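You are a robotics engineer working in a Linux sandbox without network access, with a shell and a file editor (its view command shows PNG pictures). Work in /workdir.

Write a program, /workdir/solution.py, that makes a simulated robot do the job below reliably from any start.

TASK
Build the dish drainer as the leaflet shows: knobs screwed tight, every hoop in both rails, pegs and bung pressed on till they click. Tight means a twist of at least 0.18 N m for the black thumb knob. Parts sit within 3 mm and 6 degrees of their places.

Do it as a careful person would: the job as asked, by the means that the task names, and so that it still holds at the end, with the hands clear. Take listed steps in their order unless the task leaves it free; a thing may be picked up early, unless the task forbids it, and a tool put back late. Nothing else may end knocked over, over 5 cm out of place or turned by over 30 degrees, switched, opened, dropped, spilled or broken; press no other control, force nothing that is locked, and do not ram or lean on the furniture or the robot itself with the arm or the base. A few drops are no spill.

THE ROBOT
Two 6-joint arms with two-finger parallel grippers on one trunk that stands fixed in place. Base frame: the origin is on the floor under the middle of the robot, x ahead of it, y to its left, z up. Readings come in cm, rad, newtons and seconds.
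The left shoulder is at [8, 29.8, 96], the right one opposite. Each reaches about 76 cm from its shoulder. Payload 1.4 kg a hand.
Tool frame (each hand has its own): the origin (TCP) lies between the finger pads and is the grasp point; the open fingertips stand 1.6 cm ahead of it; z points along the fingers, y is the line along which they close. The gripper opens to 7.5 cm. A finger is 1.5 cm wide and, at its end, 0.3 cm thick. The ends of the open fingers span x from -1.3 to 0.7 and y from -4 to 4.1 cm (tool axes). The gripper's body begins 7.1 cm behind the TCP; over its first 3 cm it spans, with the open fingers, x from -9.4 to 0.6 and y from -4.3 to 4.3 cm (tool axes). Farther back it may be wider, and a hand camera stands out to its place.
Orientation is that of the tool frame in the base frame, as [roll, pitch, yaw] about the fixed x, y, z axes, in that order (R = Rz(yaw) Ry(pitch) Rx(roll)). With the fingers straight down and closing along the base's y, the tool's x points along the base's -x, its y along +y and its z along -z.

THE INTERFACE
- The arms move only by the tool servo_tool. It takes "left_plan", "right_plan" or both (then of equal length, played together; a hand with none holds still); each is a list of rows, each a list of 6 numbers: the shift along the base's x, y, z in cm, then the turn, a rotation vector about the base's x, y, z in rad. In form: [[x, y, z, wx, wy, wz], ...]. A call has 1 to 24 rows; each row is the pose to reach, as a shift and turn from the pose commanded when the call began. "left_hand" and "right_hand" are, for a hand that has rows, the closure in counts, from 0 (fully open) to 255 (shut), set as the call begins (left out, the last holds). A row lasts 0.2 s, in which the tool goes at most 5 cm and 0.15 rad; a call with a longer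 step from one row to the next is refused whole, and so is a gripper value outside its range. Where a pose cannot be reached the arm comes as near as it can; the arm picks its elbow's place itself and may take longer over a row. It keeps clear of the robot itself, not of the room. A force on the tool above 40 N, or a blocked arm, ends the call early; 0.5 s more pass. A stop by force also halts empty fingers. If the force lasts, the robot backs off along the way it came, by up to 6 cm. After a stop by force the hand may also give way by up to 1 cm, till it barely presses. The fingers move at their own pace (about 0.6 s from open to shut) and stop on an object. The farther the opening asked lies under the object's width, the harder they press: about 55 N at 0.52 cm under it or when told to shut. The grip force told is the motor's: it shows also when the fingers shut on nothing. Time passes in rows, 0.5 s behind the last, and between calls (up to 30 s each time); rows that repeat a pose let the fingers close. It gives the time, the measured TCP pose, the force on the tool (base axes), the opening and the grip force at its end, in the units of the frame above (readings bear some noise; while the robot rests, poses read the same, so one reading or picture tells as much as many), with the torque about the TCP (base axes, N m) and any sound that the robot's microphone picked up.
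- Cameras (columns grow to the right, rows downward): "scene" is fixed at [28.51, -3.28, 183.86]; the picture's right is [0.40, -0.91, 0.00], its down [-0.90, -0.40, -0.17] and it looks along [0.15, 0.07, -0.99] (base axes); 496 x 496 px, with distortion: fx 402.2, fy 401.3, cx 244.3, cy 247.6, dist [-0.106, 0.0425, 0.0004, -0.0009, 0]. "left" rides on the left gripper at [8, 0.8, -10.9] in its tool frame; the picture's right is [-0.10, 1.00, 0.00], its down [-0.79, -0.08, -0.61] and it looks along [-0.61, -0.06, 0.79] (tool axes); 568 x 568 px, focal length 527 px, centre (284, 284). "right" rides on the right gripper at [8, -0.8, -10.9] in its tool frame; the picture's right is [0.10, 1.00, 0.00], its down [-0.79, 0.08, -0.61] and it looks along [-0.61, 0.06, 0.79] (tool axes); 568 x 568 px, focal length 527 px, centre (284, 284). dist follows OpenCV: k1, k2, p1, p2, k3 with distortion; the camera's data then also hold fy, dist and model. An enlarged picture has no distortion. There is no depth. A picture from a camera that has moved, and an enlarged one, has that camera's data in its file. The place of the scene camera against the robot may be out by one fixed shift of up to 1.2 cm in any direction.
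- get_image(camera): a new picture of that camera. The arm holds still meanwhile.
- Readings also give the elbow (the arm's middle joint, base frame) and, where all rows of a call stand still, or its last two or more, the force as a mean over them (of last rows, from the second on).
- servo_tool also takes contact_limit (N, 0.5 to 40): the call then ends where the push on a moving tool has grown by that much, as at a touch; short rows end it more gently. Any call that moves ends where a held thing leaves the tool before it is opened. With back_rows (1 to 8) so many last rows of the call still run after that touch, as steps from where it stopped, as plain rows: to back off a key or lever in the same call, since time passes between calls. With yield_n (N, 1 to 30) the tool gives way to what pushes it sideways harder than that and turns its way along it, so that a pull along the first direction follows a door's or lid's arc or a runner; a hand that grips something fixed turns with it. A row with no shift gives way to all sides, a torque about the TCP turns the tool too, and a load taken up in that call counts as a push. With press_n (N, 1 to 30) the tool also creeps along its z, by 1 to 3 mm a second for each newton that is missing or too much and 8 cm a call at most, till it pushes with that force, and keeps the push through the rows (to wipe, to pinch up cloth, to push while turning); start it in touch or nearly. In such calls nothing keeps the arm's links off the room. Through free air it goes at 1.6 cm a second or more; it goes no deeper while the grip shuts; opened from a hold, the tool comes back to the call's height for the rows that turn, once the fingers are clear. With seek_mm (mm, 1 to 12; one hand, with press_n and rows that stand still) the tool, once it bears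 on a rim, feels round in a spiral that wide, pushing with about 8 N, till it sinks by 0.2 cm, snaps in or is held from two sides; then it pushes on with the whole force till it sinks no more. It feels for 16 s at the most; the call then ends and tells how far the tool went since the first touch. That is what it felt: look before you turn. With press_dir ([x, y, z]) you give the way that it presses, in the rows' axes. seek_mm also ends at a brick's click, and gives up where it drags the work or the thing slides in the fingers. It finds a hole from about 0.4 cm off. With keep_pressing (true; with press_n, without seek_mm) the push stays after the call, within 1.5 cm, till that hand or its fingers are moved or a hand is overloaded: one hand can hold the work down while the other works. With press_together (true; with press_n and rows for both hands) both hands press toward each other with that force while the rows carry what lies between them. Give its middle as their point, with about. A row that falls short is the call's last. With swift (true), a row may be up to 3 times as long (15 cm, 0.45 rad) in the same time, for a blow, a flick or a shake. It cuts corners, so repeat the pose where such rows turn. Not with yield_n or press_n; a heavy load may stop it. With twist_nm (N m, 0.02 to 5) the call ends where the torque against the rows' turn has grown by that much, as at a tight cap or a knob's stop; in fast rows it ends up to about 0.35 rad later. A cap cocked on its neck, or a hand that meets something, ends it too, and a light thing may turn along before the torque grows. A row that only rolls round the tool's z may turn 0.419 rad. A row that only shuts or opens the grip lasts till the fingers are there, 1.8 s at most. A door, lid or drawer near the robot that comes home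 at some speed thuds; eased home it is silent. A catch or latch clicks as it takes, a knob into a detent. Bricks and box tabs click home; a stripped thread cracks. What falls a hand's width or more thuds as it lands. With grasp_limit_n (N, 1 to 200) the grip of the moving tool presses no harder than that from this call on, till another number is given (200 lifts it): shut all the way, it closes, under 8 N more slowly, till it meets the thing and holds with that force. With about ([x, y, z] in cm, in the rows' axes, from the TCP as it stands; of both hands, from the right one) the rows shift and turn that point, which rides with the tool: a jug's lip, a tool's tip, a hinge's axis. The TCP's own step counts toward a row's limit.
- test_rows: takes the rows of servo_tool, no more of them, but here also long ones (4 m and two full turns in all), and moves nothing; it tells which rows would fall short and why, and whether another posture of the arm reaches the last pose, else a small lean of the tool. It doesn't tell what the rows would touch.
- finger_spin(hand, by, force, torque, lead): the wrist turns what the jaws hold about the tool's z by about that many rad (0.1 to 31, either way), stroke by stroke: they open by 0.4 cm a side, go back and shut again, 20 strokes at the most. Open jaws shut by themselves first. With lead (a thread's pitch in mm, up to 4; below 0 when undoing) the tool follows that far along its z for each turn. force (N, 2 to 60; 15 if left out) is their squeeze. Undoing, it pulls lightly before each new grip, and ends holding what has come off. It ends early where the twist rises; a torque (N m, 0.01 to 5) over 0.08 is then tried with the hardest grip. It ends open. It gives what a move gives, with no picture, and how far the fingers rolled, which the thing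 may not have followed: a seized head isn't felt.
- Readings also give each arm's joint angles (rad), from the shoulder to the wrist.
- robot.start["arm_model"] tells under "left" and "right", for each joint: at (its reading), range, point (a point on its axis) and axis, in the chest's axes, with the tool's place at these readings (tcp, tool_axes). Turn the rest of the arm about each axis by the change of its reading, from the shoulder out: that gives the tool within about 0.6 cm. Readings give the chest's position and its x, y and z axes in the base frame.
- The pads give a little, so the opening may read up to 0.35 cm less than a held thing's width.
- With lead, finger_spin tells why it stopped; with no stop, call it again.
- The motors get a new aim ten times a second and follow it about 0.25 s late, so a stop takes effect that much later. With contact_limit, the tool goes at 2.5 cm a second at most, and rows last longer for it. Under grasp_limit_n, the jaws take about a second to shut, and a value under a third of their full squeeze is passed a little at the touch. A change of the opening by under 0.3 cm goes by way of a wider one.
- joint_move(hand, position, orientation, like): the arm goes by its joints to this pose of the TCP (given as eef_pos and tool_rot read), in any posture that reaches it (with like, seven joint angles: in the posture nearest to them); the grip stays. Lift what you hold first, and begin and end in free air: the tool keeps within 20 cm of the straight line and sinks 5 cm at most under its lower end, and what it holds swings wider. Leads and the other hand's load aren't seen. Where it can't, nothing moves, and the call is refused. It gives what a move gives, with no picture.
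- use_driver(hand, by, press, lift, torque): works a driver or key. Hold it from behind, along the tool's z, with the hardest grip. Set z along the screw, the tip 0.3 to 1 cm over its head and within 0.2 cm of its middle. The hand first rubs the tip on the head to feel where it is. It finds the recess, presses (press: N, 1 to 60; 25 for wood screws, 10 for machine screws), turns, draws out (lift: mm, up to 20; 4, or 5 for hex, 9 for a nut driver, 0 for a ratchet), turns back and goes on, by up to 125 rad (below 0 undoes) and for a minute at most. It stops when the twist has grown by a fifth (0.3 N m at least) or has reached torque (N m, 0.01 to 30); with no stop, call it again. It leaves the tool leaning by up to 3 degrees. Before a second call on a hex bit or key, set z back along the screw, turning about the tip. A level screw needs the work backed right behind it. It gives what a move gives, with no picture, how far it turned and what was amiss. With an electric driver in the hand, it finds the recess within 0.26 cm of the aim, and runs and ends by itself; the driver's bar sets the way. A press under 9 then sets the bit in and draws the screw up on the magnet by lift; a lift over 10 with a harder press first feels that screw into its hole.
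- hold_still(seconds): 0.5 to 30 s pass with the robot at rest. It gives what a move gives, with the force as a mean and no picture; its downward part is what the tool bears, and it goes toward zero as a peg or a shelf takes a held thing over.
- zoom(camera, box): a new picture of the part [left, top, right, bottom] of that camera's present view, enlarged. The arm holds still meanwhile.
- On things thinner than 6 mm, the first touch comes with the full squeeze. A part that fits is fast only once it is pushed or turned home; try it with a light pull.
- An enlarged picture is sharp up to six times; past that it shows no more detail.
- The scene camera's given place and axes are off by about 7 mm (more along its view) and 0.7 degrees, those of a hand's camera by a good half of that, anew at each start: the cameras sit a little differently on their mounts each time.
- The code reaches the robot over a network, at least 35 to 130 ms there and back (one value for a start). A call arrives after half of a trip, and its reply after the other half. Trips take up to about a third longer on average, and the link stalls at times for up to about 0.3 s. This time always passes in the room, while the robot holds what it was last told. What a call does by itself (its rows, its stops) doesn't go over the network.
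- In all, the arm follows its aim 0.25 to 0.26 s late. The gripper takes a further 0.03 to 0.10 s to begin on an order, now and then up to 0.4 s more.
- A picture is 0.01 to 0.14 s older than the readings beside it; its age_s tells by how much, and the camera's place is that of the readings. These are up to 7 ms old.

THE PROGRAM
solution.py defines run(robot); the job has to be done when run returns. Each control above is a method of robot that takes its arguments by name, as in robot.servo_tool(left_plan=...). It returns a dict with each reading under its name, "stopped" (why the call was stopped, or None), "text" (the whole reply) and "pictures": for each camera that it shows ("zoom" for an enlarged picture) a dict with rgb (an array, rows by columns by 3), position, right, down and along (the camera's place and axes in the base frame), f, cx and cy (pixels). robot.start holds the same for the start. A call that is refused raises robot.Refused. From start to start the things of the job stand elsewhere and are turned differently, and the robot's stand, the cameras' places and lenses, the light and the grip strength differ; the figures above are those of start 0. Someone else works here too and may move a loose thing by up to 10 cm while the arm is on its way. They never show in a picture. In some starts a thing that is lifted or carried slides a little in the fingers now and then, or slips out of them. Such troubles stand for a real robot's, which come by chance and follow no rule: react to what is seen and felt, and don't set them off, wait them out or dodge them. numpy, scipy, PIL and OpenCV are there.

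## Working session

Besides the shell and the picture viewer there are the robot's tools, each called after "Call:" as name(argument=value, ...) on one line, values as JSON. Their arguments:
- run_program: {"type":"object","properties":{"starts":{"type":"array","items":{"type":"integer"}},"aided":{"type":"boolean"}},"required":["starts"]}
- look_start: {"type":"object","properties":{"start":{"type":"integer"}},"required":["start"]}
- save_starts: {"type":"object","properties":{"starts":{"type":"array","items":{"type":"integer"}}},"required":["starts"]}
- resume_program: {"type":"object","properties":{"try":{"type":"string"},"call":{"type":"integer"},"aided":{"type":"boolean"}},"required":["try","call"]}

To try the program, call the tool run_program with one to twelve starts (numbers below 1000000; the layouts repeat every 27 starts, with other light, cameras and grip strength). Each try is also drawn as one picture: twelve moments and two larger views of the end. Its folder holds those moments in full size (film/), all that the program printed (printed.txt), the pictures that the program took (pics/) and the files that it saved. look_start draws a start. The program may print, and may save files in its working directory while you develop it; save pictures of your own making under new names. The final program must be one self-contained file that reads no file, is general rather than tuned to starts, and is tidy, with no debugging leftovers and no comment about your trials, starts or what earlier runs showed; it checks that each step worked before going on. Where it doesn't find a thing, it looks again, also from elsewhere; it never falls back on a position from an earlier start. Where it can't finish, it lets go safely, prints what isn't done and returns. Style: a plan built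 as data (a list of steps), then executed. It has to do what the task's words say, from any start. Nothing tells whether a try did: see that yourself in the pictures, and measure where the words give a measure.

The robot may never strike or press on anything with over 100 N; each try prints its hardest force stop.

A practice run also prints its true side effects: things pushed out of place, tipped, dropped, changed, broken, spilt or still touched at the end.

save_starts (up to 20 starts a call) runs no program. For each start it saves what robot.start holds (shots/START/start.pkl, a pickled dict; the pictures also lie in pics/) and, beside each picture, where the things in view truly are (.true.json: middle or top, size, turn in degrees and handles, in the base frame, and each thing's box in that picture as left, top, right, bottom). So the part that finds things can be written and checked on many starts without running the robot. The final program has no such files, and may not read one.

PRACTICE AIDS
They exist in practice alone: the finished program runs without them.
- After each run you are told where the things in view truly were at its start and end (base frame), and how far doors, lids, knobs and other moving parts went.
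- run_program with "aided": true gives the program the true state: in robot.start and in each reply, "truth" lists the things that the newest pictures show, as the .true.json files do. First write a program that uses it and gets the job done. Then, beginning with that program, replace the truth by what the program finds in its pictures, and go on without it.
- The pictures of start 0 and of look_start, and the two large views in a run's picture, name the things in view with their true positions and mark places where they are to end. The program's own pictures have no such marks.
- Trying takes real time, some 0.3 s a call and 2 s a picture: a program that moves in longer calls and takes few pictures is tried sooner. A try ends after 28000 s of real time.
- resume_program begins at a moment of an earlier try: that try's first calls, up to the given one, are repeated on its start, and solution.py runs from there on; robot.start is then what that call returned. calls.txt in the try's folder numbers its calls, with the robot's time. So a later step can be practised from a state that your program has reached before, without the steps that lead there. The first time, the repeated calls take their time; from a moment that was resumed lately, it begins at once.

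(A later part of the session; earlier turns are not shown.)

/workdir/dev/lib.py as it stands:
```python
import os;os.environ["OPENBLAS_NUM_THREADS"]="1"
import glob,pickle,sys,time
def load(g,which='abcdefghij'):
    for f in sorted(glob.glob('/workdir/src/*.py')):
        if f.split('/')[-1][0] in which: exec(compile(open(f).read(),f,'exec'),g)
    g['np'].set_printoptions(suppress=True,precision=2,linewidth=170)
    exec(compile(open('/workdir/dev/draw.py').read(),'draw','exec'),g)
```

```bash
cd /workdir && cat src/f_handling.py
```

```text
# ---------------------------------------------------------------- handling

HOVER = 4.5
FOOTPRINT = Shape([block((-HALF_WIDTH, HALF_WIDTH), (-HALF_LENGTH, HALF_LENGTH), (-1, RIM))])
PROBE = Shape([lathe([(0.5, 0), (0.5, 1.5)])])
Move = namedtuple("Move", "cost arm grip opening start end")


class Handler(Bench):
    """Looks at loose things closely, picks them up and puts them down."""

    def nearest_arm(self, point):
        return min(self.arms, key=lambda arm: norm(point[:2] - arm.chain.foot[:2]))

    def loose(self, part=None):
        return [thing for thing in self.things if thing.shape not in (BASE, STAND)
                and not thing.mounted and part in (None, thing.shape)]

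    def close_view(self, points, distance, bodies, unlike=None):
        """A slanting view from a hand that shows the most of the points, unlike another view."""
        middle = points.mean(0)
        arm = self.nearest_arm(middle)
        self.call_on(arm)
        if arm.opening < OPEN - 0.3:
            arm.set_opening(OPEN)

        def merit(tool):
            view = arm.foresight(tool)
            shown = (view.shows(points, 25) & self.in_sight(view, points, bodies)).mean()
            slant = min(angle(view.eye - middle, Z), 50 * DEG)
            apart = min(angle(view.eye - middle, unlike.eye - middle), 60 * DEG) if unlike else 0
            return 3 * shown + slant + 2 * apart - 0.15 * norm(arm.angles(tool) - arm.angles(arm.aim))

        for farther in (0, 5, 10, 20):
            options = self.viewpoints(arm, [middle], distance + farther, 20)
            if options:
                self.travel(arm, max(options, key=merit))
                return arm.look()
        raise Trouble("there is no place to look from")

    def audit(self, view, *but):
        """Checks the other loose things that a close view happens to show; tells whether none is gone."""
        gone = []
        for thing in self.loose():
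            part, bodies = thing.shape, self.bodies(thing)
            if (thing in but or part is HOOP or norm(thing.middle - view.eye) > 40
                    or self.in_sight(view, apply(thing.pose, np.r_[part.inner, part.swatch]), bodies).mean() < 0.75):
                continue
            found = self.match(part, thing.pose, view, bodies, 0.5, 0.1)
            if not thing.sure and found.upright and found.likeness > 0.9 * part.usual_likeness and part is not RAIL:
                thing.pose, thing.sure = found.pose, True
            elif thing.sure and found.likeness < 0.12:
                thing.sure = False
                gone.append(thing)
        return not gone

    def look_out(self, arm, thing):
        """A view taken before the hand goes down, in which the neighbours must be where they were."""
        view = arm.look()
        if not self.audit(view, thing):
            raise Trouble(f"something near the {thing.shape.name} has been moved")
        return view

    def readings(self, thing, view):
        """Matches for a thing round its last place: lying flat, and leaning on something."""
        part, bodies = thing.shape, self.bodies(thing)
        flat = self.spot(part, view, grid(thing.middle, 2.4, 2.4, 0.3), bodies)
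        best = max(flat, default=Match(0.0, thing.pose, view))
        leaning = [self.match(part, thing.pose, view, bodies, 0.3, 0.15)]
        if max(best, *leaning).likeness < 0.75 or not best.upright:
            upright = max((found for found in flat if found.upright), default=best)
            guesses = [thing.pose, best.pose] + [upright.pose] * (upright is not best)
            for guess, axis in itertools.product(guesses, circle(1, 0, count=6)):
                tilt = turn(axis * min(0.55 / part.leverage[0], 0.45), apply(guess, part.middle))
                leaning.append(self.match(part, tilt @ guess, view, bodies, 0.3, 0.2))
        leaning = [self.match(part, found.pose, view, bodies, 0.1, 0.1) for found in sorted(leaning)[-6:]]
        matches = flat + [found._replace(leaning=True) for found in leaning]
        best = max(matches)
        if best.likeness < (0.8 if part.colour else 0.5):
            elsewhere = [found for found in self.spot(part, view, grid(thing.middle, 12, 12, 0.5), bodies, 6, 0.1)
                         if found.likeness > best.likeness + 0.05 and found.evidence > 0.7 * best.evidence
                         and self.vacant(part, found.pose, thing)]
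            if elsewhere:
                return [max(elsewhere)]
        return matches

    def cross_check(self, thing, firsts, seconds):
        """Of the readings in two views, the way of lying that fits both best."""
        part, bodies = thing.shape, self.bodies(thing)

        def seen_like(found, anchor):
            shift = apply(anchor.pose, part.middle) - apply(found.pose, part.middle)
            again = self.match(part, pose(shift) @ found.pose, anchor.view, bodies, 0.35, 0.02 + 0.05 * found.leaning)
            return again._replace(leaning=found.leaning)

        pairs = []
        for found in sorted(firsts)[-10:] + sorted(seconds)[-10:]:
            first = seen_like(seen_like(found, max(seconds)), max(firsts))
            pairs.append((first, seen_like(first, max(seconds))))
        return self.ranged(part, *max(pairs, key=lambda pair: pair[0].evidence + pair[1].evidence))

    def ranged(self, part, first, second):
        """The second match at the middle one of three ranges: by its size, by the first match and by the ground."""
        points = np.array([apply(found.pose, part.middle) for found in (first, second)])
        rays = unit(points - [first.view.eye, second.view.eye])
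        crossing = np.linalg.lstsq(rays.T, points[0] - points[1], rcond=None)[0][1]
        farther = np.median([0, crossing, self.floor_gap(part, second.pose) / -rays[1, 2]])
        return second._replace(pose=pose(farther * rays[1]) @ second.pose)

    def examine(self, thing):
        """Finds out just how a thing lies, from two sides unless it plainly stands upright.

        Tells whether it was there; if not, it is forgotten.
        """
        part, view, earlier = thing.shape, None, None
        for _ in range(4):
            before = thing.middle
            view = self.close_view(apply(thing.pose, part.inner), 20 + 1.2 * part.radius, self.bodies(thing), view)
            matches = self.readings(thing, view)
            self.audit(view, thing)
            found = max(matches)
            if found.likeness < 0.7 * part.usual_likeness:
                continue
            moved = norm(apply(found.pose, part.middle) - before) > 2.4
            if earlier and not moved:
                found = self.cross_check(thing, earlier, matches)
            thing.pose, thing.leaning = found.pose, found.leaning
            if not moved and (earlier or found.upright and found.likeness > 0.6):
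                thing.sure = True
                return True
            earlier = matches
        self.things.remove(thing)
        self.refuted.append(thing)
        return False

    def take_inventory(self):
        """Finds whatever is missing, and looks closely at whatever is in doubt."""
        with self.keeping_high():
            for _ in range(30):
                if self.missing():
                    self.survey()
                doubtful = [thing for thing in self.loose() if not thing.sure]
                if not doubtful:
                    return
                self.examine(min(doubtful, key=lambda thing: thing.middle[1]))
        raise Trouble("the parts cannot be made out")

    def locate(self, thing):
        """Measures a thing that is about to be gripped; tells whether it was there."""
        found = self.examine(thing)
        self.take_inventory()
        return found and thing in self.things

    def track(self, thing, view, slack):
        """Follows a thing as the hand comes nearer."""
        if thing.mounted:
            self.track_base(view, apply(inv(self.base.pose), thing.pose[:3, 3]))
        lean, bodies = slack / 2 if thing.leaning else 0.015, self.bodies(thing)
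        found = self.match(thing.shape, thing.pose, view, bodies, slack, lean)
        if found.likeness < 0.6:
            rough = self.match(thing.shape, thing.pose, view, bodies, 3 * slack, lean)
            other = self.match(thing.shape, rough.pose, view, bodies, slack, lean)
            if other.likeness > found.likeness + 0.1:
                found = other
        if found.likeness > 0.25 or found.support > 0.45:
            thing.pose = found.pose
        elif self.in_sight(view, apply(thing.pose, thing.shape.inner), bodies).mean() > 0.3 and not thing.mounted:
            raise Trouble(f"the {thing.shape.name} has moved")

    def reach(self, arm, thing, grip, poses, opening, rise=HOVER, ignore=(), spare=0.25):
        """Of some poses of a thing, the one where a grip is easiest, and its cost."""
        hand, options = whole_hand(round(opening, 1)), []
        for T in poses:
            tool = T @ grip.tool
            if tool[2, 2] > -0.25 or (hand.corners @ tool[2, :3]).min() + tool[2, 3] < self.table + 0.1:
                continue
            if arm.room(tool) > 0.06:
                room = min(map(arm.room, (tool, raised(tool, rise), backed(tool, HOVER))))
                if room > 0.06:
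                    options.append((0.3 / room + 0.2 * abs(arm.angles(tool)[5]), T, tool))
        best = (np.inf, None)
        for cost, T, tool in sorted(options, key=lambda option: option[0]):
            if cost < best[0] - 0.3 and self.floor_gap(hand, tool) > 0.1 and self.gap(hand, tool, ignore, 0.3) > 0.25:
                gap = min(self.gap(hand, backed(tool, h), ignore) for h in (0, 1.5, 3, HOVER))
                if gap > spare and min(self.wrist_gap(arm, raised(tool, h)) for h in (0, rise)) > 1.0:
                    sights = apply(T, [grip.point, grip.point * [1, 1, 0.2]])
                    cost += 1 / gap + 2 * hidden((tool @ arm.mount)[:3, 3], sights, self.bodies(thing, self.base)).sum()
                    best = min(best, (cost, T), key=lambda option: option[0])
        return best

    def holds(self, thing, grips, arms):
        """Moves without an end: the ways in which a thing can be gripped where it lies, best first."""
        part, found = thing.shape, []
        gap = self.floor_gap(part, thing.pose)
        starts = part.alike(raised(thing.pose, -max(gap, -0.4) if gap < 0.3 else 0))
        for grip, arm in itertools.product(grips, arms):
            for play, extra in ((2.0, 0), (1.0, 1), (0.6, 5)):
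                opening = min(grip.width + play, OPEN)
                cost, start = self.reach(arm, thing, grip, starts, opening)
                if start is not None:
                    start = pose(thing.pose[:3, 3], start[:3, :3])
                    found.append(Move(grip.cost + cost + extra, arm, grip, opening, start, None))
                    break
        return sorted(found, key=lambda move: move.cost)

    def plan_move(self, thing, holds, ends, rise=HOVER, spare=0.25):
        """The best move that takes a thing, by one of some holds, to one of some poses; or None."""
        best = None
        for hold in holds:
            if best and hold.cost > best.cost - 1:
                break
            cost, end = self.reach(hold.arm, thing, hold.grip, ends, hold.grip.width + 1.0, rise, [thing], spare)
            if end is not None and (not best or hold.cost + cost < best.cost):
                best = hold._replace(cost=hold.cost + cost, end=end)
        return best

    def grasp(self, thing, move):
        arm, grip = move.arm, move.grip
        thing.pose = thing.origin = move.start
        self.call_on(arm)
        arm.set_opening(move.opening)
        self.travel(arm, backed(thing.pose @ grip.tool, HOVER))
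        self.track(thing, self.look_out(arm, thing), 0.25)
        tool = thing.pose @ grip.tool
        arm.play([backed(tool, HOVER)] * 2 + between(backed(tool, HOVER), backed(tool, 0.3), 0.5), rest=3)
        if arm.read("contact_force")[2] > 16:
            raise Trouble(f"the fingers met something on their way to the {thing.shape.name}")
        self.track(thing, arm.look(), 0.1)
        arm.line(thing.pose @ grip.tool, 0.2, rest=1)
        arm.set_opening(0)
        hold = inv(arm.tool) @ thing.pose
        point = apply(hold, grip.point)
        hold = pose(-Y * point[1]) @ turn(swing((hold @ grip.tool)[:3, 1], Y), point) @ hold
        arm.held, arm.hold, arm.grip = thing, hold, grip
        if not arm.gripping:
            raise Trouble(f"the fingers missed the {thing.shape.name}")

    def pick(self, thing, move):
        """Grips and lifts a thing. A leaning rail is levelled first, for it may be cocked on a stud."""
        self.grasp(thing, move)
        arm, tool, lean = move.arm, move.arm.tool, swing(thing.pose[:3, 2], Z)
        level = raised(turn(lean, thing.middle) @ tool, thing.shape.radius * norm(lean))
        if thing.shape is RAIL and 2 * DEG < norm(lean) < 10 * DEG and self.gap(RAIL, thing.pose, [thing]) < 0.3:
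            if arm.room(raised(level, HOVER)) > 0.03:
                tool = level
                arm.line(tool, 0.3, rest=2)
        arm.line(raised(tool, HOVER), 0.4 if thing.shape is HOOP else 0.8)

    def check_hold(self, arm, view):
        """Measures where the held thing is in the fingers; tells whether it was seen."""
        thing, tool = arm.held, arm.tool
        if not arm.gripping:
            raise Trouble(f"the {thing.shape.name} has slipped out")
        frame = tool @ pose(apply(arm.hold, arm.grip.point))
        sway = 8 if thing.shape is HOOP else 1
        spread = np.array([0.04, 0.02, 0.04, 0.1 * sway, 0.4, 0.1])
        found = None
        for wide in (1, [8, 1, 8, 4, 12, 2], [20, 2, 20, 5, 30, 4]):
            other = fit(thing.shape, tool @ arm.hold, [view], spread * wide, self.bodies(thing), frame)
            if not found or other.support > found.support + 0.06 + 5 / (found.count + 1):
                found = other
        if found.support < 0.25 and found.count > 30:
            return False
        thing.pose, arm.hold = found.pose, inv(tool) @ found.pose
        return True

    def let_go(self, arm):
        thing, arm.held = arm.held, None
        if not thing.mounted:
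            thing.pose = arm.tool @ arm.hold
        arm.set_opening(min(arm.grip.width + 1.0, OPEN))
        arm.line(backed(arm.aim, HOVER), 0.6, rest=2)

    def put_down(self, arm, end):
        """Sets the held thing down by sight or, if it is not seen, by touch."""
        self.travel(arm, raised(end @ inv(arm.hold), 3.0))
        if self.check_hold(arm, arm.look()):
            tool = end @ inv(arm.hold)
            near = raised(tool, 0.6)
            arm.play(between(arm.aim, near, 0.6) + between(near, raised(tool, -0.15), 0.2), rest=1)
        else:
            arm.press(3, rest=15)
        self.let_go(arm)

    def free_places(self, thing, rotation, near, within, keep_out=()):
        """Free places, the roomy and the near ones first: for each, the poses that fit there."""
        part, standing = thing.shape, thing.shape.standing(rotation)
        low, high = self.mat.points[:, :2].min(0) - [0, 15], self.mat.points[:, :2].max(0) + [0, 16]
        footprint = apply(standing, part.inner[::len(part.inner) // 20 + 1] / 0.75 - part.middle / 3)
        footprint = (footprint[:, None] + circle(1.0, 0, count=4)).reshape(-1, 3)
        turns = [turn(Z * (self.mat_yaw + yaw * DEG)) for yaw in range(0, 360, 90 if part is RAIL else 15)]
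        footprints = np.vstack([apply(T, footprint) for T in turns])
        places, taken = self.on_ground(grid(near, within, within, 1.5)), []
        places = places[((places[:, :2] > low) & (places[:, :2] < high)).all(1)]
        places = places[np.argsort(norm(places[:, :2] - near[:2], axis=1))]
        for spare, place in itertools.product((2.8, 2.0) if part is RAIL else (2.0, 1.0), places):
            if any(norm(place - other) < 2 * min(spare, 2) for other in taken):
                continue
            if self.gap(PROBE, pose(place), [thing]) < spare:
                continue
            under = self.on_ground(footprints + place)
            fine = (under[:, 2] == place[2]) & ((under[:, :2] > low) & (under[:, :2] < high)).all(1)
            for solid in keep_out:
                fine &= solid.distance(footprints + place) > 0
            poses = [pose(place) @ T @ standing for T in itertools.compress(turns, fine.reshape(len(turns), -1).all(1))]
            poses = [T for T in poses if self.gap(part, T, [thing], spare) == spare]
            if poses:
                taken.append(place)
                yield [each for T in poses for each in part.alike(T, 4 if rotation[2, 2] < 0.999 else 1)]

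    def carry(self, thing, holds, places, next_grips=None):
        """Takes a thing to the first of some places that will do; tells whether there was one."""
        for ends in itertools.islice(places, 24 if holds else 0):
            move = self.plan_move(thing, holds, ends, spare=1.0)
            if move and next_grips and not self.can_grip(thing, move.end, next_grips):
                ends = [T for T in ends if self.can_grip(thing, T, next_grips)]
                move = self.plan_move(thing, holds, ends, spare=1.0)
            if move:
                self.pick(thing, move)
                self.put_down(move.arm, move.end)
                return True
        return False

    def can_grip(self, thing, T, grips):
        """Whether a thing that is let go in a pose can be taken again by one of some grips."""
        poses = thing.shape.alike(thing.shape.settled(T), 4)
        return any(self.reach(arm, thing, grip, poses, grip.width + 1, ignore=[thing])[0] < np.inf
                   for grip in grips for arm in self.arms)

    def set_aside(self, thing, keep_out=()):
        """Moves a thing to a handy place: upright, or lying so that the next grip can right it or turn it round."""
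        part, middle = thing.shape, thing.middle
        tilt, holds = angle(thing.pose[:3, 2], Z), self.holds(thing, part.grips, self.arms)
        arms = sorted({hold.arm for hold in holds}, key=lambda arm: norm((middle - arm.chain.foot)[:2]))
        righting = [grip for grip in part.grips if 40 < abs(grip.pitch) < (70 if part.leans else 55)]
        turning = [grip for grip in part.grips if grip.pitch == -90]
        for rest in part.rests:
            new_tilt = angle(rest[:3, 2], Z)
            if new_tilt > tilt + 0.6:
                break
            steep, slanting = ([grip for grip in part.grips[::2] if low <= (rest @ grip.tool)[2, 2] < high]
                               for low, high in ((-2, -0.9), (-0.9, -0.6)))
            next_grips = [righting, turning] if 1 < new_tilt < 2 else [steep, slanting]
            for grips, arm, rotation in itertools.product(next_grips, arms, part.releases(rest)):
                places = (ends for ends in self.free_places(thing, rotation, arm.chain.foot + 36 * X, 36, keep_out)
                          if new_tilt < tilt - 0.3 or norm(apply(ends[0], part.middle) - middle) > 2)
                if self.carry(thing, holds, places, grips):
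                    return True
        return False

    def shift(self, thing, keep_out=()):
        """Sets a thing aside or, if it is hemmed in, one of its neighbours."""
        if self.set_aside(thing, keep_out):
            return
        around = lathe([(15, 0), (15, 200)], *thing.middle[:2])
        for other in sorted(self.in_lane(around, self.loose()), key=lambda other: norm(other.middle - thing.middle)):
            if other is not thing and other.shape is not HOOP and other in self.things:
                if not self.locate(other) or self.set_aside(other, [*keep_out, around]):
                    return
        raise Trouble(f"the {thing.shape.name} cannot be gripped where it lies")

    def lane(self, shape, T, way):
        """The room that a shape sweeps on its way, with some to spare."""
        points = apply(T, shape.corners)
        points = points[ConvexHull(points).vertices, None] + np.r_[circle(2.2, -1, count=8), circle(2.2, 20, count=8)]
        return Solid(np.r_[points, points + way].reshape(-1, 3))

    def in_lane(self, lane, things):
        return [thing for thing in things if lane.distance(apply(thing.pose, thing.shape.points)).min() < 0]

    def working_place(self):
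        """Where the base should stand so that a hand can turn straight above each stud."""
        base = self.base.pose
        front = self.mat.points[:, 0].min()

        def cost(goal):
            way = goal - base[:3, 3]
            lane = self.lane(FOOTPRINT, base, way)
            studs = apply(base, [(*stud, 0) for stud in STUDS]) + way
            far = max(min(norm((stud - arm.frames(arm.aim)[0, :3, 3])[:2]) for arm in self.arms) for stud in studs)
            overhang = front + 0.5 - (apply(base, [(*post, 0) for post in STUDS + PINS]) + way)[:, 0].min()
            cramped = 17.5 - abs(studs[:, 1] - self.all_of(STAND)[0].middle[1]).min()
            return (0.3 * max(far - 43.5, 0) ** 2 + 2 * max(overhang, 0) ** 2 + 0.2 * max(overhang + 3, 0)
                    + 0.25 * max(cramped, 0) + 0.15 * norm(way) + min(norm(way), 0.7) + len(self.in_lane(lane, self.loose()))
                    + 99 * len(self.in_lane(lane, self.all_of(STAND))))

        return min(grid(base[:3, 3] - 10 * X, 12, 18, 1.0), key=cost)

    def rim_grip(self, way):
        """The arm and the grip for sliding the base, where the pull runs through its middle."""
        base = self.base.pose
        half = np.array([HALF_WIDTH, HALF_LENGTH]) - 0.2
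        point = (way @ base[:3, :3])[:2]
        across = np.argmax(abs(point) / half)
        point *= half[across] / abs(point[across])
        options = []
        for aside, yaw, roll, arm in itertools.product((0, -2, 2, -4, 4), (0, 180), (0, -7, 7), self.arms):
            at = point.copy()
            at[1 - across] = np.clip(at[1 - across] + aside, 3 - half[1 - across], half[1 - across] - 3)
            for grip in pinches((*at, RIM - 0.4), 0.4, 0.25, abs(aside) + abs(roll), yaw + 90 - 90 * across, roll)[22:27]:
                cost, _ = self.reach(arm, self.base, grip, [base], 2.4)
                if cost < np.inf and arm.room(pose(way) @ base @ grip.tool) > 0.1:
                    lane = self.lane(whole_hand(2.4), base @ grip.tool, way)
                    options.append((cost + grip.cost + 3 * len(self.in_lane(lane, self.loose())), arm, grip, lane))
        if not options:
            raise Trouble("the rim of the base is out of reach")
        return min(options, key=lambda option: option[0])[1:]

    def pull_base(self, arm, grip, way):
        self.call_on(arm)
        arm.set_opening(2.4)
        self.travel(arm, raised(self.base.pose @ grip.tool, HOVER))
        self.track_base(arm.look(), grip.point, 3.0)
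        tool = self.base.pose @ grip.tool
        arm.line(raised(tool, 1.0), 0.7, rest=2)
        arm.line(tool, 0.3, rest=2)
        arm.set_opening(0)
        if not 0.15 < arm.opening < 0.8:
            raise Trouble("the fingers missed the rim")
        end = pose(way) @ tool
        for force in (3, 4.5, 6, 8):
            left = (end[:3, 3] - arm.tool[:3, 3]) @ unit(way)
            if left > 0.6:
                path = between(pose(-left * unit(way)) @ end, end, 0.6)
                arm.play([arm.pushing(T, force * unit(way)) for T in path], rest=2)
        arm.line(arm.tool, 0.6)
        self.shift_base(pose((arm.tool - tool)[:3, 3]) @ self.base.pose)
        self.level_base()
        arm.set_opening(2.0)
        arm.line(raised(arm.aim, HOVER))

    def track_base(self, view, point, doubt=1.0):
        """Measures the base against the hand, most exactly round a point of the base."""
        base = self.base.pose
        shape, bodies = self.assembly(whole=False)
        if len(shape.visible_edges(base, view, bodies)[0]) < 80:
            shape, bodies = self.assembly(whole=True)
        about = apply(base, point)
        guess = turn(swing(base[:3, 2], Z), about) @ base
        spread = np.array([0.12 * doubt, 0.12 * doubt, 0.08 + 0.04 * doubt, 0.4, 0.4, 0.3 * doubt])
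        frame = pose(about, guess[:3, :3])
        found = fit(shape, guess, [view], spread, bodies, frame)
        if found.support < 0.7:
            others = [fit(shape, guess @ pose(Y * along), [view], (0.6, 0.25, *spread[2:5], 2), bodies, frame)
                      for along in (-1.5, -1, -0.5, 0, 0.5, 1, 1.5)]
            other = fit(shape, max(others, key=lambda each: each.support).pose, [view], spread, bodies, frame)
            if other.support > found.support + 0.04 and other.support * other.count > found.support * found.count + 3:
                found = other
        if found.support > 0.35:
            self.shift_base(found.pose)
        elif found.count > 50:
            raise Trouble("the base has moved")

    def check_base(self):
        """Finds the base again by hand; the fixed camera helps out, and a far shift has to be seen twice."""
        view = None
        for _ in range(4):
            before = self.base.pose
            view = self.close_view(apply(before, BASE.skin[::9]), 38, [], view)
            if not self.refind_base(view):
                self.call_on(None)
                self.refind_base(self.scene_view(apply(before, circle(32, 0))))
            elif norm(change(before, self.base.pose)[:3]) < 2.2:
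                return
        raise Trouble("the base is not to be found")

    def clear_way(self, way):
        """Sets aside what the base or the hand would run into; returns the arm and its grip."""
        lanes = [self.lane(FOOTPRINT, self.base.pose, way)]
        for _ in range(20):
            blocking = self.in_lane(lanes[0], self.loose())
            if not blocking:
                arm, grip, lane = self.rim_grip(way)
                lanes[1:] = [lane]
                blocking = self.in_lane(lane, self.loose())
                if not blocking:
                    return arm, grip
            thing = max(blocking, key=lambda thing: thing.shape.radius)
            if self.locate(thing) and any(self.in_lane(lane, [thing]) for lane in lanes):
                self.shift(thing, lanes)
        raise Trouble("the way of the base cannot be cleared")

    def bring_base_near(self):
        for near_enough in (1.2, 2.1, 2.1):
            way = self.working_place() - self.base.pose[:3, 3]
            if norm(way) < near_enough:
                return
            self.pull_base(*self.clear_way(way), way)
            self.check_base()
```

```bash
cd /workdir && cat src/g_building.py
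```

```text
# ---------------------------------------------------------------- building

# A seat is a part's place on the base. At entry above it the part meets its guides with
# its feet (points of the part); it is then laid down, screwed or clicked on.
Seat = namedtuple("Seat", "part pose entry fasten feet", defaults=([(0, 0, 0)],))
RAIL_TOP = FLOOR + 2.0
SEATS = (
    [Seat(RAIL, pose((x, 5.5, FLOOR), rot(Z * 90 * DEG)), STUD_TOP - FLOOR, "lay", [11.5 * X, -11.5 * X])
     for x in (5, -5)]
    + [Seat(KNOB, pose((*stud, RAIL_TOP)), STUD_TOP - RAIL_TOP, "screw") for stud in STUDS]
    + [Seat(BUNG, pose((*DRAIN, DRAIN_TOP - 0.86)), 0.86, "click")]
    + [Seat(HOOP, pose((0, 5.5 + y, FLOOR)), 2.0, "lay", [5 * X, -5 * X]) for y in HOOP_HOLES]
    + [Seat(CUP, pose((*RING, FLOOR)), RING_TOP - FLOOR, "lay")]
    + [Seat(DIVIDER, pose((*RING, FLOOR + 0.2)), 7.8, "lay")]
    + [Seat(PEG, pose((*pin, FLOOR)), PIN_TOP - FLOOR, "click") for pin in PINS]
)
TURNING_GRIP = min(KNOB.grips, key=lambda grip: grip.cost)
KNOB_CLEARANCE = 0.4  # the hand turns a knob as if it stood this much higher, clear of the rail
TIGHT = 0.42  # N m as read, which includes the friction of the wrist
# A picture tells least along the line of sight. Each try at a seat gives how far off in
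# that direction the hand first looks from (None: no extra look), and how far off it aims.
TRIES = ((0, 0), (None, 0), (-7, 0.15), (8, -0.15), (0, 0.3), (None, -0.3))
GIVE = 1 / 30  # cm per N that the hand yields without the readings showing it
STEEPEST = {"lay": 23, "screw": 0, "click": 15}  # the most pitch, in degrees, of a grip that mounts a part
SEATED = {"lay": 0.4, "screw": 0.25, "click": 0.25}  # the most that a seated part may seem to stand proud


def seated(seat, offset):
    return offset[2] < SEATED[seat.fasten] and abs(offset[5]) < 4 * DEG


class Builder(Handler):
    """Puts the parts on the base."""

    def find_bench(self):
        for arm in self.arms:
            self.choose_home(arm)
        with self.keeping_high():
            self.call_on(None)
        self.find_base()
        self.find_mat()
        self.find_leaflet()

    def calibrate_arms(self):
        with self.keeping_high():
            for arm in self.arms:
                self.call_on(arm)
                self.calibrate(arm)
        shift = np.mean([arm.errors[FOOT] for arm in self.arms], axis=0)
        self.furniture.update({name: Solid(solid.points + shift) for name, solid in TRUNK.items()})

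    def plan_mount(self, thing, seat):
        place = self.base.pose @ seat.pose
        arms = [self.nearest_arm(place[:3, 3])] if seat.fasten == "screw" else self.arms
        grips = [grip for grip in seat.part.grips
                 if abs(grip.pitch) <= STEEPEST[seat.fasten] and abs(grip.point[0]) < 5]
        holds, ends = self.holds(thing, grips, arms), seat.part.alike(place)
        if thing.mounted and holds:
            return holds[0]._replace(end=min(ends, key=lambda end: norm(change(holds[0].start, end))))
        return self.plan_move(thing, holds, ends, seat.entry + 3)

    def relay_places(self, thing, seat, lane):
        """Free places between the arms from which a thing could be mounted."""
        middle = min(apply(self.base.pose, np.outer(np.arange(-15, 16), Y)), key=lambda point: abs(point[1]))
        for ends in itertools.islice(self.free_places(thing, np.eye(3), middle, 18, [lane]), 24):
            now, thing.pose = thing.pose, ends[0]
            move = self.plan_mount(thing, seat)
            thing.pose = now
            if move:
                yield ends

    def fetch(self, seat):
        """Picks up a part in a grip that can mount it, after clearing its seat and putting it handy."""
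        place = self.base.pose @ seat.pose
        arm, lane = self.nearest_arm(place[:3, 3]), self.lane(seat.part, place, Z)
        for _ in range(8):
            blocking = self.in_lane(lane, self.loose())
            thing = min(blocking or self.loose(seat.part),
                        key=lambda thing: (thing.shape is seat.part, norm((thing.middle - arm.chain.foot)[:2])))
            if not self.locate(thing):
                continue
            if thing.shape is seat.part and len(blocking) < 2:
                if move := self.plan_mount(thing, seat):
                    self.pick(thing, move)
                    return move
                if self.nearest_arm(thing.middle) is not arm and self.carry(
                        thing, self.holds(thing, seat.part.grips, self.arms), self.relay_places(thing, seat, lane)):
                    continue
            self.shift(thing, [lane])
        raise Trouble(f"the {seat.part.name} cannot be gripped as it has to be")

    def above(self, arm, seat, height):
        """The tool's pose that holds the part so high above its seat."""
        return self.base.pose @ raised(seat.pose, height) @ inv(arm.hold)

    def standoff(self, arm, seat):
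        """Where the feet of the held part are, seen from their places."""
        return apply(inv(self.base.pose @ seat.pose) @ arm.tool @ arm.hold, seat.feet) - seat.feet

    def sight(self, arm, seat, doubt=1.0):
        """Measures the held part and the base in one picture; returns the part's height."""
        view = arm.look()
        if not self.check_hold(arm, view) and not arm.held.mounted:
            raise Trouble(f"the {seat.part.name} is not seen in the fingers")
        self.track_base(view, seat.pose[:3, 3], doubt)
        return self.standoff(arm, seat)[:, 2].max()

    def take_bearings(self, arm, seat, aside):
        """Sights the seat from well above it, and from so far aside if there is room."""
        tool = self.above(arm, seat, seat.entry + 3)
        shifted = pose(aside * unit(tool[:3, 0] * [1, 1, 0])) @ tool
        self.travel(arm, shifted if arm.room(shifted) > 0.1 and self.arm_gap(arm, shifted) > 2 else tool)
        self.sight(arm, seat, 2.0)

    def sink(self, arm, seat, height):
        """Lowers the part straight down toward a height; returns the height that it gets to."""
        arm.line(raised(arm.aim, min((self.above(arm, seat, height) - arm.aim)[2, 3], 0)), 0.3, rest=1)
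        return self.standoff(arm, seat)[:, 2].max()

    def approach(self, arm, seat, aside):
        """Lowers the part to just over its guides, aiming off by what the soft arm lags sideways."""
        high, low = (self.above(arm, seat, seat.entry + height) for height in (2.2, 1.1))
        arm.play(between(arm.aim, high, 0.6) + between(high, low, 0.3), rest=3)
        self.sight(arm, seat)
        for height in (0.7, 0.3):
            lag = 0.8 * change(arm.tool, arm.aim) * [1, 1, 0, 0, 0, 1]
            tool = self.above(arm, seat, seat.entry + height) @ pose(aside * X)
            arm.line(changed(tool, np.clip(lag, -0.5, 0.5)), 0.2, rest=2)

    def enter(self, arm, seat, feel):
        """Tries to get the part onto its guides, if need be by feeling round; tells whether it went."""
        if seat.fasten == "click":
            return self.snap(arm, 22, seek_mm=4) or self.sight(arm, seat) < seat.entry - 0.5
        if self.sink(arm, seat, seat.entry - 0.8) > seat.entry - 0.35:
            if not feel:
                return False
            arm.press(8, seek_mm=4)
            return self.enter(arm, seat, feel=False)
        deeper = max(seat.entry - 1.6, 0)
        return (seat.fasten == "screw"
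                or self.sink(arm, seat, deeper) + GIVE * arm.read("contact_force")[2] < deeper + 0.8)

    def insert(self, arm, seat):
        """Brings the held part over its seat and onto its guides."""
        if seat.fasten == "screw":
            seat = max(self.strokes(arm, seat), key=len)[0]
        for tries, (lookout, aside) in enumerate(TRIES):
            if lookout is not None:
                self.take_bearings(arm, seat, lookout)
            if norm(rotvec(arm.hold @ arm.grip.tool)) > 15 * DEG:
                raise Trouble(f"the {seat.part.name} has turned in the fingers")
            self.approach(arm, seat, aside)
            if self.enter(arm, seat, feel=tries > 0 and seat.part in (RAIL, KNOB)):
                arm.held.mounted = True
                return
        raise Trouble(f"the {seat.part.name} does not go in")

    def lay(self, arm, seat):
        """Lowers the part all the way; one that sticks is pressed down."""
        arm.line(self.above(arm, seat, -0.1), 0.3, rest=2)
        for force, options in ((0, {}), (3, {}), (8, {}), (10, {"seek_mm": 3})):
            if force:
                arm.press(force, **options)
            if self.sight(arm, seat) < 0.2:
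                return
        arm.held.mounted = False
        raise Trouble(f"the {seat.part.name} does not go down")

    def snap(self, arm, force, **options):
        """Presses; tells whether a click was heard."""
        self.link.heard = ""
        arm.press(force, **options)
        return "snap" in self.link.heard or "click" in self.link.heard

    def click(self, arm, seat):
        if "snap" in self.link.heard or "click" in self.link.heard:
            return
        if not (self.snap(arm, 30, rest=15) or self.sight(arm, seat) < 0.15):
            arm.held.mounted = False
            raise Trouble(f"the {seat.part.name} does not click")

    def strokes(self, arm, seat):
        """The clockwise rows of seats through which the hand can turn a knob."""
        rows, hand = [[]], whole_hand(5.4)
        for yaw in np.arange(0, 4 * np.pi, 0.14):
            turned = seat._replace(pose=seat.pose @ turn(-Z * yaw))
            tool = self.above(arm, turned, 0.2)
            if min(arm.room(tool), arm.room(raised(tool, 4))) > 0.06 and self.gap(hand, tool, [arm.held]) > 0.25:
                rows[-1].append(turned)
            else:
                rows.append([])
        rows = [row for row in rows if len(row) >= 5]
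        if not rows:
            raise Trouble("there is no room to turn the knob")
        return rows

    def present_stroke(self, arm, seat):
        def merit(row):
            return len(row) - 100 * min(norm(change(arm.aim, self.above(arm, each, 0))[3:]) for each in row)

        return max(self.strokes(arm, seat), key=merit)

    def seating(self, thing, seat, view):
        """How a part sits on its guides, as a shift and turn from its seat; None if it is not seen there."""
        self.track_base(view, seat.pose[:3, 3])
        thing.pose = self.base.pose @ seat.pose
        spread = (0.04, 0.04, 0.3, 2 if seat.part is HOOP else 0.7, 0.7, 8 if seat.part is DIVIDER else 0.5)
        fits = [fit(seat.part, raised(thing.pose, height), [view], spread, self.bodies(thing), thing.pose)
                for height in (0, min(seat.entry, 1.2) / 2)]
        found = fits[int(fits[1].support > fits[0].support + 0.03)]
        return change(np.eye(4), inv(thing.pose) @ found.pose) if found.support > 0.35 else None

    def regrip(self, arm, row):
        """Turns the open hand back along a row and takes the knob again; returns the knob's height."""
        arm.set_opening(5.4)
        arm.play([self.above(arm, seat, KNOB_CLEARANCE) for seat in row[::2][::-1]], rest=3, swift=True)
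        offset = self.seating(arm.held, row[0], arm.look())
        if offset is None:
            raise Trouble("the knob is not on its stud")
        if norm(self.standoff(arm, row[0]) - Z * KNOB_CLEARANCE) > 0.25:
            arm.line(self.above(arm, row[0], KNOB_CLEARANCE), rest=2)
        arm.set_opening(0)
        if not arm.gripping:
            raise Trouble("the fingers missed the knob")
        return offset[2]

    def ahead(self, arm, row, height):
        """The tool's poses along what is left of a row."""
        tools = [self.above(arm, seat, height) for seat in row]
        return tools[np.argmin([norm(change(arm.aim, tool)[3:]) for tool in tools]) + 1:]

    def tighten(self, arm, row):
        """Turns on by little until the knob is tight; tells whether the row sufficed."""
        for tool in self.ahead(arm, row, KNOB_CLEARANCE):
            arm.play([tool], rest=2)
            if arm.read("torque")[2] > TIGHT:
                return True
        return False

    def screw(self, arm, seat):
        """Turns a knob down stroke by stroke; each stroke draws the loose base back to where it stood."""
        anchor = self.base.pose @ seat.pose
        arm.play(self.ahead(arm, self.present_stroke(arm, seat), 0.2)[:24], twist_nm=0.25)
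        arm.grip, arm.hold = TURNING_GRIP, inv(TURNING_GRIP.tool)
        row = self.present_stroke(arm, seat)
        for _ in range(500 // len(row)):
            height = self.regrip(arm, row)
            drift = change(anchor, self.base.pose @ seat.pose)[:3] * [1, 1, 0]
            tools = [pose(-np.clip(drift, -0.4, 0.4)) @ tool for tool in self.ahead(arm, row, KNOB_CLEARANCE)]
            if height > 0.2:
                arm.play(tools[1::2], swift=True)
            elif arm.play(tools[:24], twist_nm=0.15) and self.tighten(arm, row):
                return
        raise Trouble("the knob does not get tight")

    def inspect(self, thing, seat, view=None):
        """The seating of a part that was left on its guides; a doubtful one is seen from more sides."""
        offsets = []
        for k in range(3):
            if k or not view:
                points = apply(thing.pose, seat.part.inner)
                view = self.close_view(points, 20 + seat.part.radius, self.bodies(thing), view)
            offset = self.seating(thing, seat, view)
            self.level_base()
            if offset is not None:
                offsets.append(offset)
                if seated(seat, offset) or len(offsets) > 1:
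                    break
        if not offsets:
            thing.mounted = thing.sure = False
            raise Trouble(f"the {seat.part.name} is not in its place")
        return offsets[-1]

    def occupant(self, seat):
        """The part that an earlier attempt left on a seat, if any."""
        place = (self.base.pose @ seat.pose)[:3, 3]
        return next((thing for thing in self.all_of(seat.part)
                     if thing.mounted and norm((thing.pose[:3, 3] - place)[:2]) < 1.4), None)

    def mount(self, seat):
        if thing := self.occupant(seat):
            offset = self.inspect(thing, seat)
            thing.pose = self.base.pose @ seat.pose @ pose(Z * offset[2], rot(Z * offset[5]))
            move = self.plan_mount(thing, seat)
            if not move:
                raise Trouble(f"the {seat.part.name} cannot be gripped again")
            self.grasp(thing, move)
        else:
            move = self.fetch(seat)
        arm, thing, seat = move.arm, move.arm.held, seat._replace(pose=inv(self.base.pose) @ move.end)
        self.link.heard = ""
        if not thing.mounted:
            self.insert(arm, seat)
        getattr(self, seat.fasten)(arm, seat)
        self.let_go(arm)
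        if not seated(seat, self.inspect(thing, seat, arm.look())):
            raise Trouble(f"the {seat.part.name} does not sit right")

    def lift_clear(self, arm):
        for _ in range(5):
            higher = (raised if arm.held else backed)(arm.tool, 2.5)
            if arm is self.at_work and self.arm_gap(arm, arm.tool) < 2.0 and arm.room(higher) > 0.02:
                arm.line(higher, 0.6)

    def stow(self, arm):
        """Puts what the hand holds on any free place."""
        thing, grip = arm.held, arm.grip._replace(tool=inv(arm.hold))
        for rest in thing.shape.rests:
            places = self.free_places(thing, rest[:3, :3], arm.chain.foot + 34 * X, 36)
            if thing.shape is HOOP:
                slots = [self.all_of(STAND)[0].pose @ slot for slot in STAND_SLOTS]
                places = itertools.chain(([slot] for slot in slots if self.vacant(HOOP, slot, thing)), places)
            for ends in itertools.islice(places, 20):
                _, end = self.reach(arm, thing, grip, [T for end in ends for T in thing.shape.alike(end)],
                                    grip.width + 1.0, ignore=[thing])
                if end is not None:
                    return self.put_down(arm, end)
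        self.put_down(arm, thing.origin)

    def free_hands(self):
        """Gets the hands empty and clear."""
        for arm in self.arms:
            if arm.held and (arm.held.mounted or not arm.gripping):
                if not arm.held.mounted:
                    T = arm.tool @ arm.hold
                    arm.held.pose, arm.held.sure = raised(T, -self.floor_gap(arm.held.shape, T)), False
                arm.held = None
            if not arm.held and arm.read("grasp_force") > 3:
                arm.set_opening(min(arm.opening + 1.0, OPEN))
            self.lift_clear(arm)
            if arm.held:
                self.stow(arm)

    def recover(self):
        """Finds out how things stand after a failed attempt."""
        self.free_hands()
        if self.all_of(STAND):
            with self.keeping_high():
                self.check_base()
            self.take_inventory()

    def withdraw(self):
        self.free_hands()
        self.call_on(None)

    def attempt(self, step):
        """Carries out a step, trying again after a trouble; tells whether it is done."""
        for tries in range(5):
            try:
                if tries:
                    self.recover()
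                step.action(self, *step.arguments)
                return True
            except Trouble as trouble:
                print(f"{step.name}: {trouble}")
        return False


# ---------------------------------------------------------------- the plan

Step = namedtuple("Step", "name action arguments", defaults=((),))
WITHDRAW = Step("take the hands away", Builder.withdraw)
PLAN = [
    Step("find the base and the table", Builder.find_bench),
    Step("calibrate the arms", Builder.calibrate_arms),
    Step("find the parts", Builder.take_inventory),
    Step("bring the base within reach", Builder.bring_base_near),
    *(Step(f"mount {part.name} {number}", Builder.mount, (seat,))
      for part, seats in itertools.groupby(SEATS, key=lambda seat: seat.part)
      for number, seat in enumerate(seats, 1)),
    WITHDRAW,
]


def run(robot):
    builder = Builder(robot)
    for done, step in enumerate(PLAN):
        if not builder.attempt(step):
            builder.attempt(WITHDRAW)
            print("Not done:", ", ".join(step.name for step in PLAN[done:-1] or [step]))
            return
    print("The dish drainer is built.")
```

```bash
cd /workdir && cat dev/show.py dev/off.py dev/l.sh dev/ed.py && cat dev/harness.py
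```

```text
# show.py run cols size pic[:fit,fit] ...
exec(open('/workdir/dev/off.py').read())
R=Run(sys.argv[1]);ims=[];n=int(sys.argv[3])
SH=dict(_SH,Assembly=Assembly([(BASE,np.eye(4))]+[(RAIL,s.pose) for s in SEATS[:2]]),MAT=MAT,LEAFLET=LEAFLET)
for a in sys.argv[4:]:
    p,*fs=a.replace(':',',').split(',');crop=p.endswith('c');p=p.rstrip('c')
    v=R.pic(int(p));it=[(SH[R.fits[int(k)]['shape']],R.fits[int(k)]['pose'],c) for k,c in zip(fs,[(255,0,0),(0,255,0),(255,0,255)])]
    ims.append(cv2.resize(overlay(v,it,text=a,scale=3 if crop else 1,crop=crop and n),(n,n),interpolation=cv2.INTER_AREA))
sheet(ims,int(sys.argv[2]))
# offline: b=offline('012_start9',130)
import sys;sys.path.insert(0,'/workdir/dev')
from lib import *
load(globals())
import base64,pickle as _pk
_h=open('/workdir/dev/harness.py').read()
_D={}
exec(_h[_h.index('def _nm'):_h.index('def fit(')]);exec(_h[_h.index('_SH='):_h.index('def checkpoint')]);exec(_h[_h.index('def restore'):_h.index('_run=run')])
def offline(name,n):
    R=Run(name);rd=[m[3] for m in R.D['moves'] if m[0]<=n][-1]
    class Rob:
        start=rd
        class Refused(Exception): pass
    b=restore(globals().get('Builder',Handler),Rob(),base64.b64encode(open(f'{R.dir}/cp_{n}.pkl','rb').read()))
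    return b,R
def plot(b,extra=(),path='/workdir/tmp/a.png'):
    im=np.full((420,780,3),255,np.uint8);px=lambda P:np.c_[390-P[:,1]*6,(85-P[:,0])*6].astype(np.int32)
    def poly(P,c,t=1): cv2.polylines(im,[cv2.convexHull(px(P))],True,c,t)
    poly(b.mat.points,(255,150,100))
    for s in b.furniture.values(): poly(s.points,(150,150,150))
    for t in b.things:
        for s in t.shape.solids: poly(apply(t.pose,s.points),(0,0,0))
    for P in extra: poly(P,(0,0,255))
    cv2.imwrite(path,im)
#!/bin/bash
# l.sh run from to [width]: log without any fits
grep -v "fit#\|False .'stops so far[^']*'\]\|LET_GO\|PUT_DOWN\|SNAP\|CHECKPOINT" /workdir/runs/$1/log.txt | awk -v a=${2:-0} -v b=${3:-99999} '{n=substr($1,2)+0; if(n>=a&&n<=b)print}' | tr -s ' ' | sed 's/^\[\([0-9]*\) \(p[0-9]*\) [0-9]*s\]/\1 \2/; s/\[ /[/g; s/ \]/]/g; s/; the commanded pose is now the measured one//' | cut -c1-${4:-170}
def ed(f,*pairs):
    import glob
    p=glob.glob(f'/workdir/src/{f}_*.py')[0] if len(f)==1 else '/workdir/'+f;s=open(p).read()
    for a,b in zip(pairs[::2],pairs[1::2]):
        if isinstance(a,tuple):
            i=s.index(a[0]);j=s.index(a[1],i+1) if a[1] else len(s);s=s[:i]+b+s[j:]
        else:
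            assert s.count(a)==1,(s.count(a),a);s=s.replace(a,b)
    open(p,'w').write(s)

# ================= DEV HARNESS
import pickle as _pk, sys as _sys, time as _time, traceback as _tb
np.set_printoptions(suppress=True,precision=2,linewidth=200)
_D=dict(views=[],fits=[],calls=0,pics=0,log=open('log.txt','w'),moves=[],t=0)
def say(*a): print(f"[{_D['calls']} p{_D['pics']-1} {_D['t']:.0f}s]",*a,file=_D['log'],flush=True)
def _six(v): return np.asarray(v)*[1,1,1,57.3,57.3,57.3]
_call=Link.call
class _Over(Exception): pass
_T0=_time.time()
def _c(self,name,**k):
    if _time.time()-_T0>globals().get('LIMIT',5000): raise _Over()
    try: r=_call(self,name,**k)
    except Trouble as e: say('REFUSED',e);raise
    if name=='joint_move' and (r['time_s']-_D['t']>1.6 or norm(np.subtract(k['position'],r[k['hand']+'_eef_pos']))>.25): say('JM',r['time_s']-_D['t'],np.subtract(r[k['hand']+'_eef_pos'],k['position']))
    _D['calls']+=1;_D['t']=r.get('time_s',_D['t'])
    for p in r.get('pictures',{}).values(): p['n']=_D['pics'];p['cam']=k.get('camera');_D['pics']+=1
    if r.get('truth') and r.get('pictures'): _D.setdefault('truth',[]).append((_D['calls'],_D['pics']-1,r['truth']))
    L=[l for l in r['text'].split('\n') if l and not l.startswith(('left_','right_','chest','time_s','stops so far')) and 'allow a turn' not in l]
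    if r['stopped'] or L and name not in('get_image','zoom'): say('REPLY',name,bool(r['stopped']),L)
    if 'left_eef_pos' in r: _D['moves'].append((_D['calls'],name,{a:b for a,b in k.items() if 'plan' not in a},{a:b for a,b in r.items() if a not in('pictures','text','truth')}))
    return r
Link.call=_c
_vinit=View.__init__
def _v(self,picture,camera,hidden_by=(),balance=1.):
    _vinit(self,picture,camera,hidden_by,balance);self.id=len(_D['views'])
    if 'n' not in picture: return
    _D['views'].append(dict({a:b for a,b in picture.items() if a!='rgb'},camera=camera,balance=balance,hidden=[(s.points if len(s.points)<60 else s.points[::3],T,m) for s,T,m in hidden_by]))
View.__init__=_v
_fit=fit
def _nm(shape): return getattr(shape,'name',None) or next((k for k,v in globals().items() if v is shape),type(shape).__name__)
def fit(shape,guess,views,spread,bodies=(),frame=None):
    f=_fit(shape,guess,views,spread,bodies,frame)
    _D['fits'].append(dict(shape=_nm(shape),guess=guess,views=[v.id for v in views],spread=spread,frame=frame,pose=f.pose,support=f.support,count=f.count,call=_D['calls'],by=_sys._getframe(1).f_code.co_name,info=f.information))
    say(f"  fit#{len(_D['fits'])-1} {_D['fits'][-1]['by']} {_nm(shape)} s={f.support:.2f} n={f.count} at {f.pose[:3,3]} d={_six(change(guess,f.pose))}")
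    return f
def _dump(): _pk.dump({k:_D[k] for k in _D if k!='log'},open('log.pkl','wb'))
def _fmt(a):
    if isinstance(a,Thing): return f"{_nm(a.shape)}@{a.pose[:3,3]} T{angle(a.pose[:3,2],Z)/DEG:.0f}"
    if isinstance(a,Arm): return a.side
    if isinstance(a,View): return f"v{a.id}"
    if isinstance(a,np.ndarray): return str(a[:3,3]) if a.shape==(4,4) else str(a) if a.size<7 else ''
    if isinstance(a,Move): return f"move({a.arm.side} c={a.cost:.1f} g={a.grip.cost:.2f} z0={(a.start@a.grip.tool)[:3,2]} to {a.end[:3,3]} x1={(a.end@a.grip.tool)[:3,0]})"
    if isinstance(a,(str,int,float)): return f"{a:.2f}" if isinstance(a,float) else str(a)
    return getattr(a,'name','')
def _wrap(cls,n):
    f=getattr(cls,n)
    def g(self,*a,**k):
        say(n.upper(),*map(_fmt,a))
        try: r=f(self,*a,**k)
        except Trouble as e:
            if not hasattr(e,'said'): e.said=1;say('TROUBLE in',n,e)
            raise
        if isinstance(r,np.ndarray): say('  ->',_six(r))
        elif isinstance(r,(float,bool,np.bool_)) and not(n=='examine' and r): say('  ->',_fmt(r) or r)
        return r
    setattr(cls,n,g)
for _n in 'survey examine grasp put_down let_go set_aside pull_base check_base recover inspect tighten stow regrip snap'.split(): _wrap(Builder,_n)
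def _around(n):
    f=getattr(Builder,n)
    def g(self,arm,seat,*a,**k):
        if n=='enter': say('   ready',self.standoff(arm,seat).ravel())
        r=f(self,arm,seat,*a,**k)
        say('  ',n,r if n=='enter' else '',self.standoff(arm,seat).ravel(),'hold',_six(change(inv(arm.grip.tool),arm.hold)),'F',arm.read('contact_force'),arm.read('torque')[2],self.link.heard);return r
    setattr(Builder,n,g)
for _n in('sight','enter'): _around(_n)
_aud=Builder.audit
def _au(self,view,*but):
    was={t:t.sure for t in self.things};r=_aud(self,view,*but)
    for t in was:
        if was[t]!=t.sure: say('AUDIT','sure' if t.sure else 'GONE',_fmt(t))
    return r
Builder.audit=_au
_att=Builder.attempt
def _a(self,step):
    say('=====',step.name);r=_att(self,step)
    if self.all_of(STAND) and not globals().get('MOCK'): checkpoint(self,step.name);_dump()
    elif not r and self.all_of(STAND): checkpoint(self);__import__('os').rename(f"cp_{_D['calls']}.pkl",'end.pkl')
    return r
Builder.attempt=_a
_play=Arm.play
def _p(self,*a,**k):
    r=_play(self,*a,**k)
    if _sys._getframe(1).f_code.co_name in('tighten','screw'): say('   turn',k,r,'M',self.read('torque'),'F',self.read('contact_force'),'lag',_six(change(self.order,self.reading))[5].round(1),'j6',self.read('joint angles')[6])
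    return r
Arm.play=_p
_SH={_nm(s):s for s in [BASE,*STOCK]}
def checkpoint(b,name=''):
    s={k:v for k,v in b.__dict__.items() if k not in('refuted','at_work','link','arms','things','base','furniture','mat','whole_scene')}
    w=b.whole_scene;th=lambda t:dict(t.__dict__,shape=_nm(t.shape))
    st={k:v for k,v in b.link.robot.start.items() if k!='pictures'};st['pictures']={c:dict(p,rgb=p['rgb'].shape) for c,p in b.link.robot.start['pictures'].items()}
    _pk.dump(dict(s=s,start=st,arms=[{k:v for k,v in a.__dict__.items() if k in('order','given_mount','errors','balance','waiting_yaw')} for a in b.arms],things=[th(t) for t in b.things],furn={k:v.points for k,v in b.furniture.items()},mat=b.mat.points,whole=(w.f,w.centre,w.raw.shape,w.camera),calls=_D['calls']),open(f"cp_{_D['calls']}.pkl",'wb'));say('CHECKPOINT',_D['calls'],name)
def restore(cls,robot,data):
    import base64;c=_pk.loads(base64.b64decode(data));now=robot.start;st=c['start']
    for p in st['pictures'].values(): p['rgb']=np.zeros(p['rgb'],np.uint8)
    class R:
        start=st
        def __getattr__(s,n): return getattr(robot,n)
    b=cls(R());b.link.readings=now;b.__dict__.update(c['s']);b.things=[];_D['calls']=c['calls']
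    if 'left_eef_pos' not in now: b.link.call('hold_still',seconds=.5)
    for a,d in zip(b.arms,c['arms']): a.__dict__.update(d)
    for d in c['things']: t=Thing(None,None);t.sure=True;t.__dict__.update(d,shape=_SH[d['shape']]);b.things.append(t)
    b.mat_yaw=b.mat_yaw or 0.;b.base=b.things[0];b.furniture={k:Solid(v) for k,v in c['furn'].items()};b.mat=Solid(c['mat']);f,ce,sh,cam=c['whole']
    b.whole_scene=View(dict(rgb=np.zeros(sh,np.uint8),f=f,cx=ce[0]+.5,cy=ce[1]+.5),cam)
    return b
_run=run
def run(robot):
    global _T0;t=_T0=_time.time()
    try: _run(robot)
    except Exception: _tb.print_exc(file=_sys.stdout)
    finally: print('calls',_D['calls'],'pics',_D['pics'],'sim',_D['t'],'real',round(_time.time()-t),'cpu',round(_time.process_time()));_dump()
```

```bash
cd /workdir && python dev/show.py 033_start56 2 568 174:2056 180 186 198 2>&1 | tail -3
```

```text
(no output)
```

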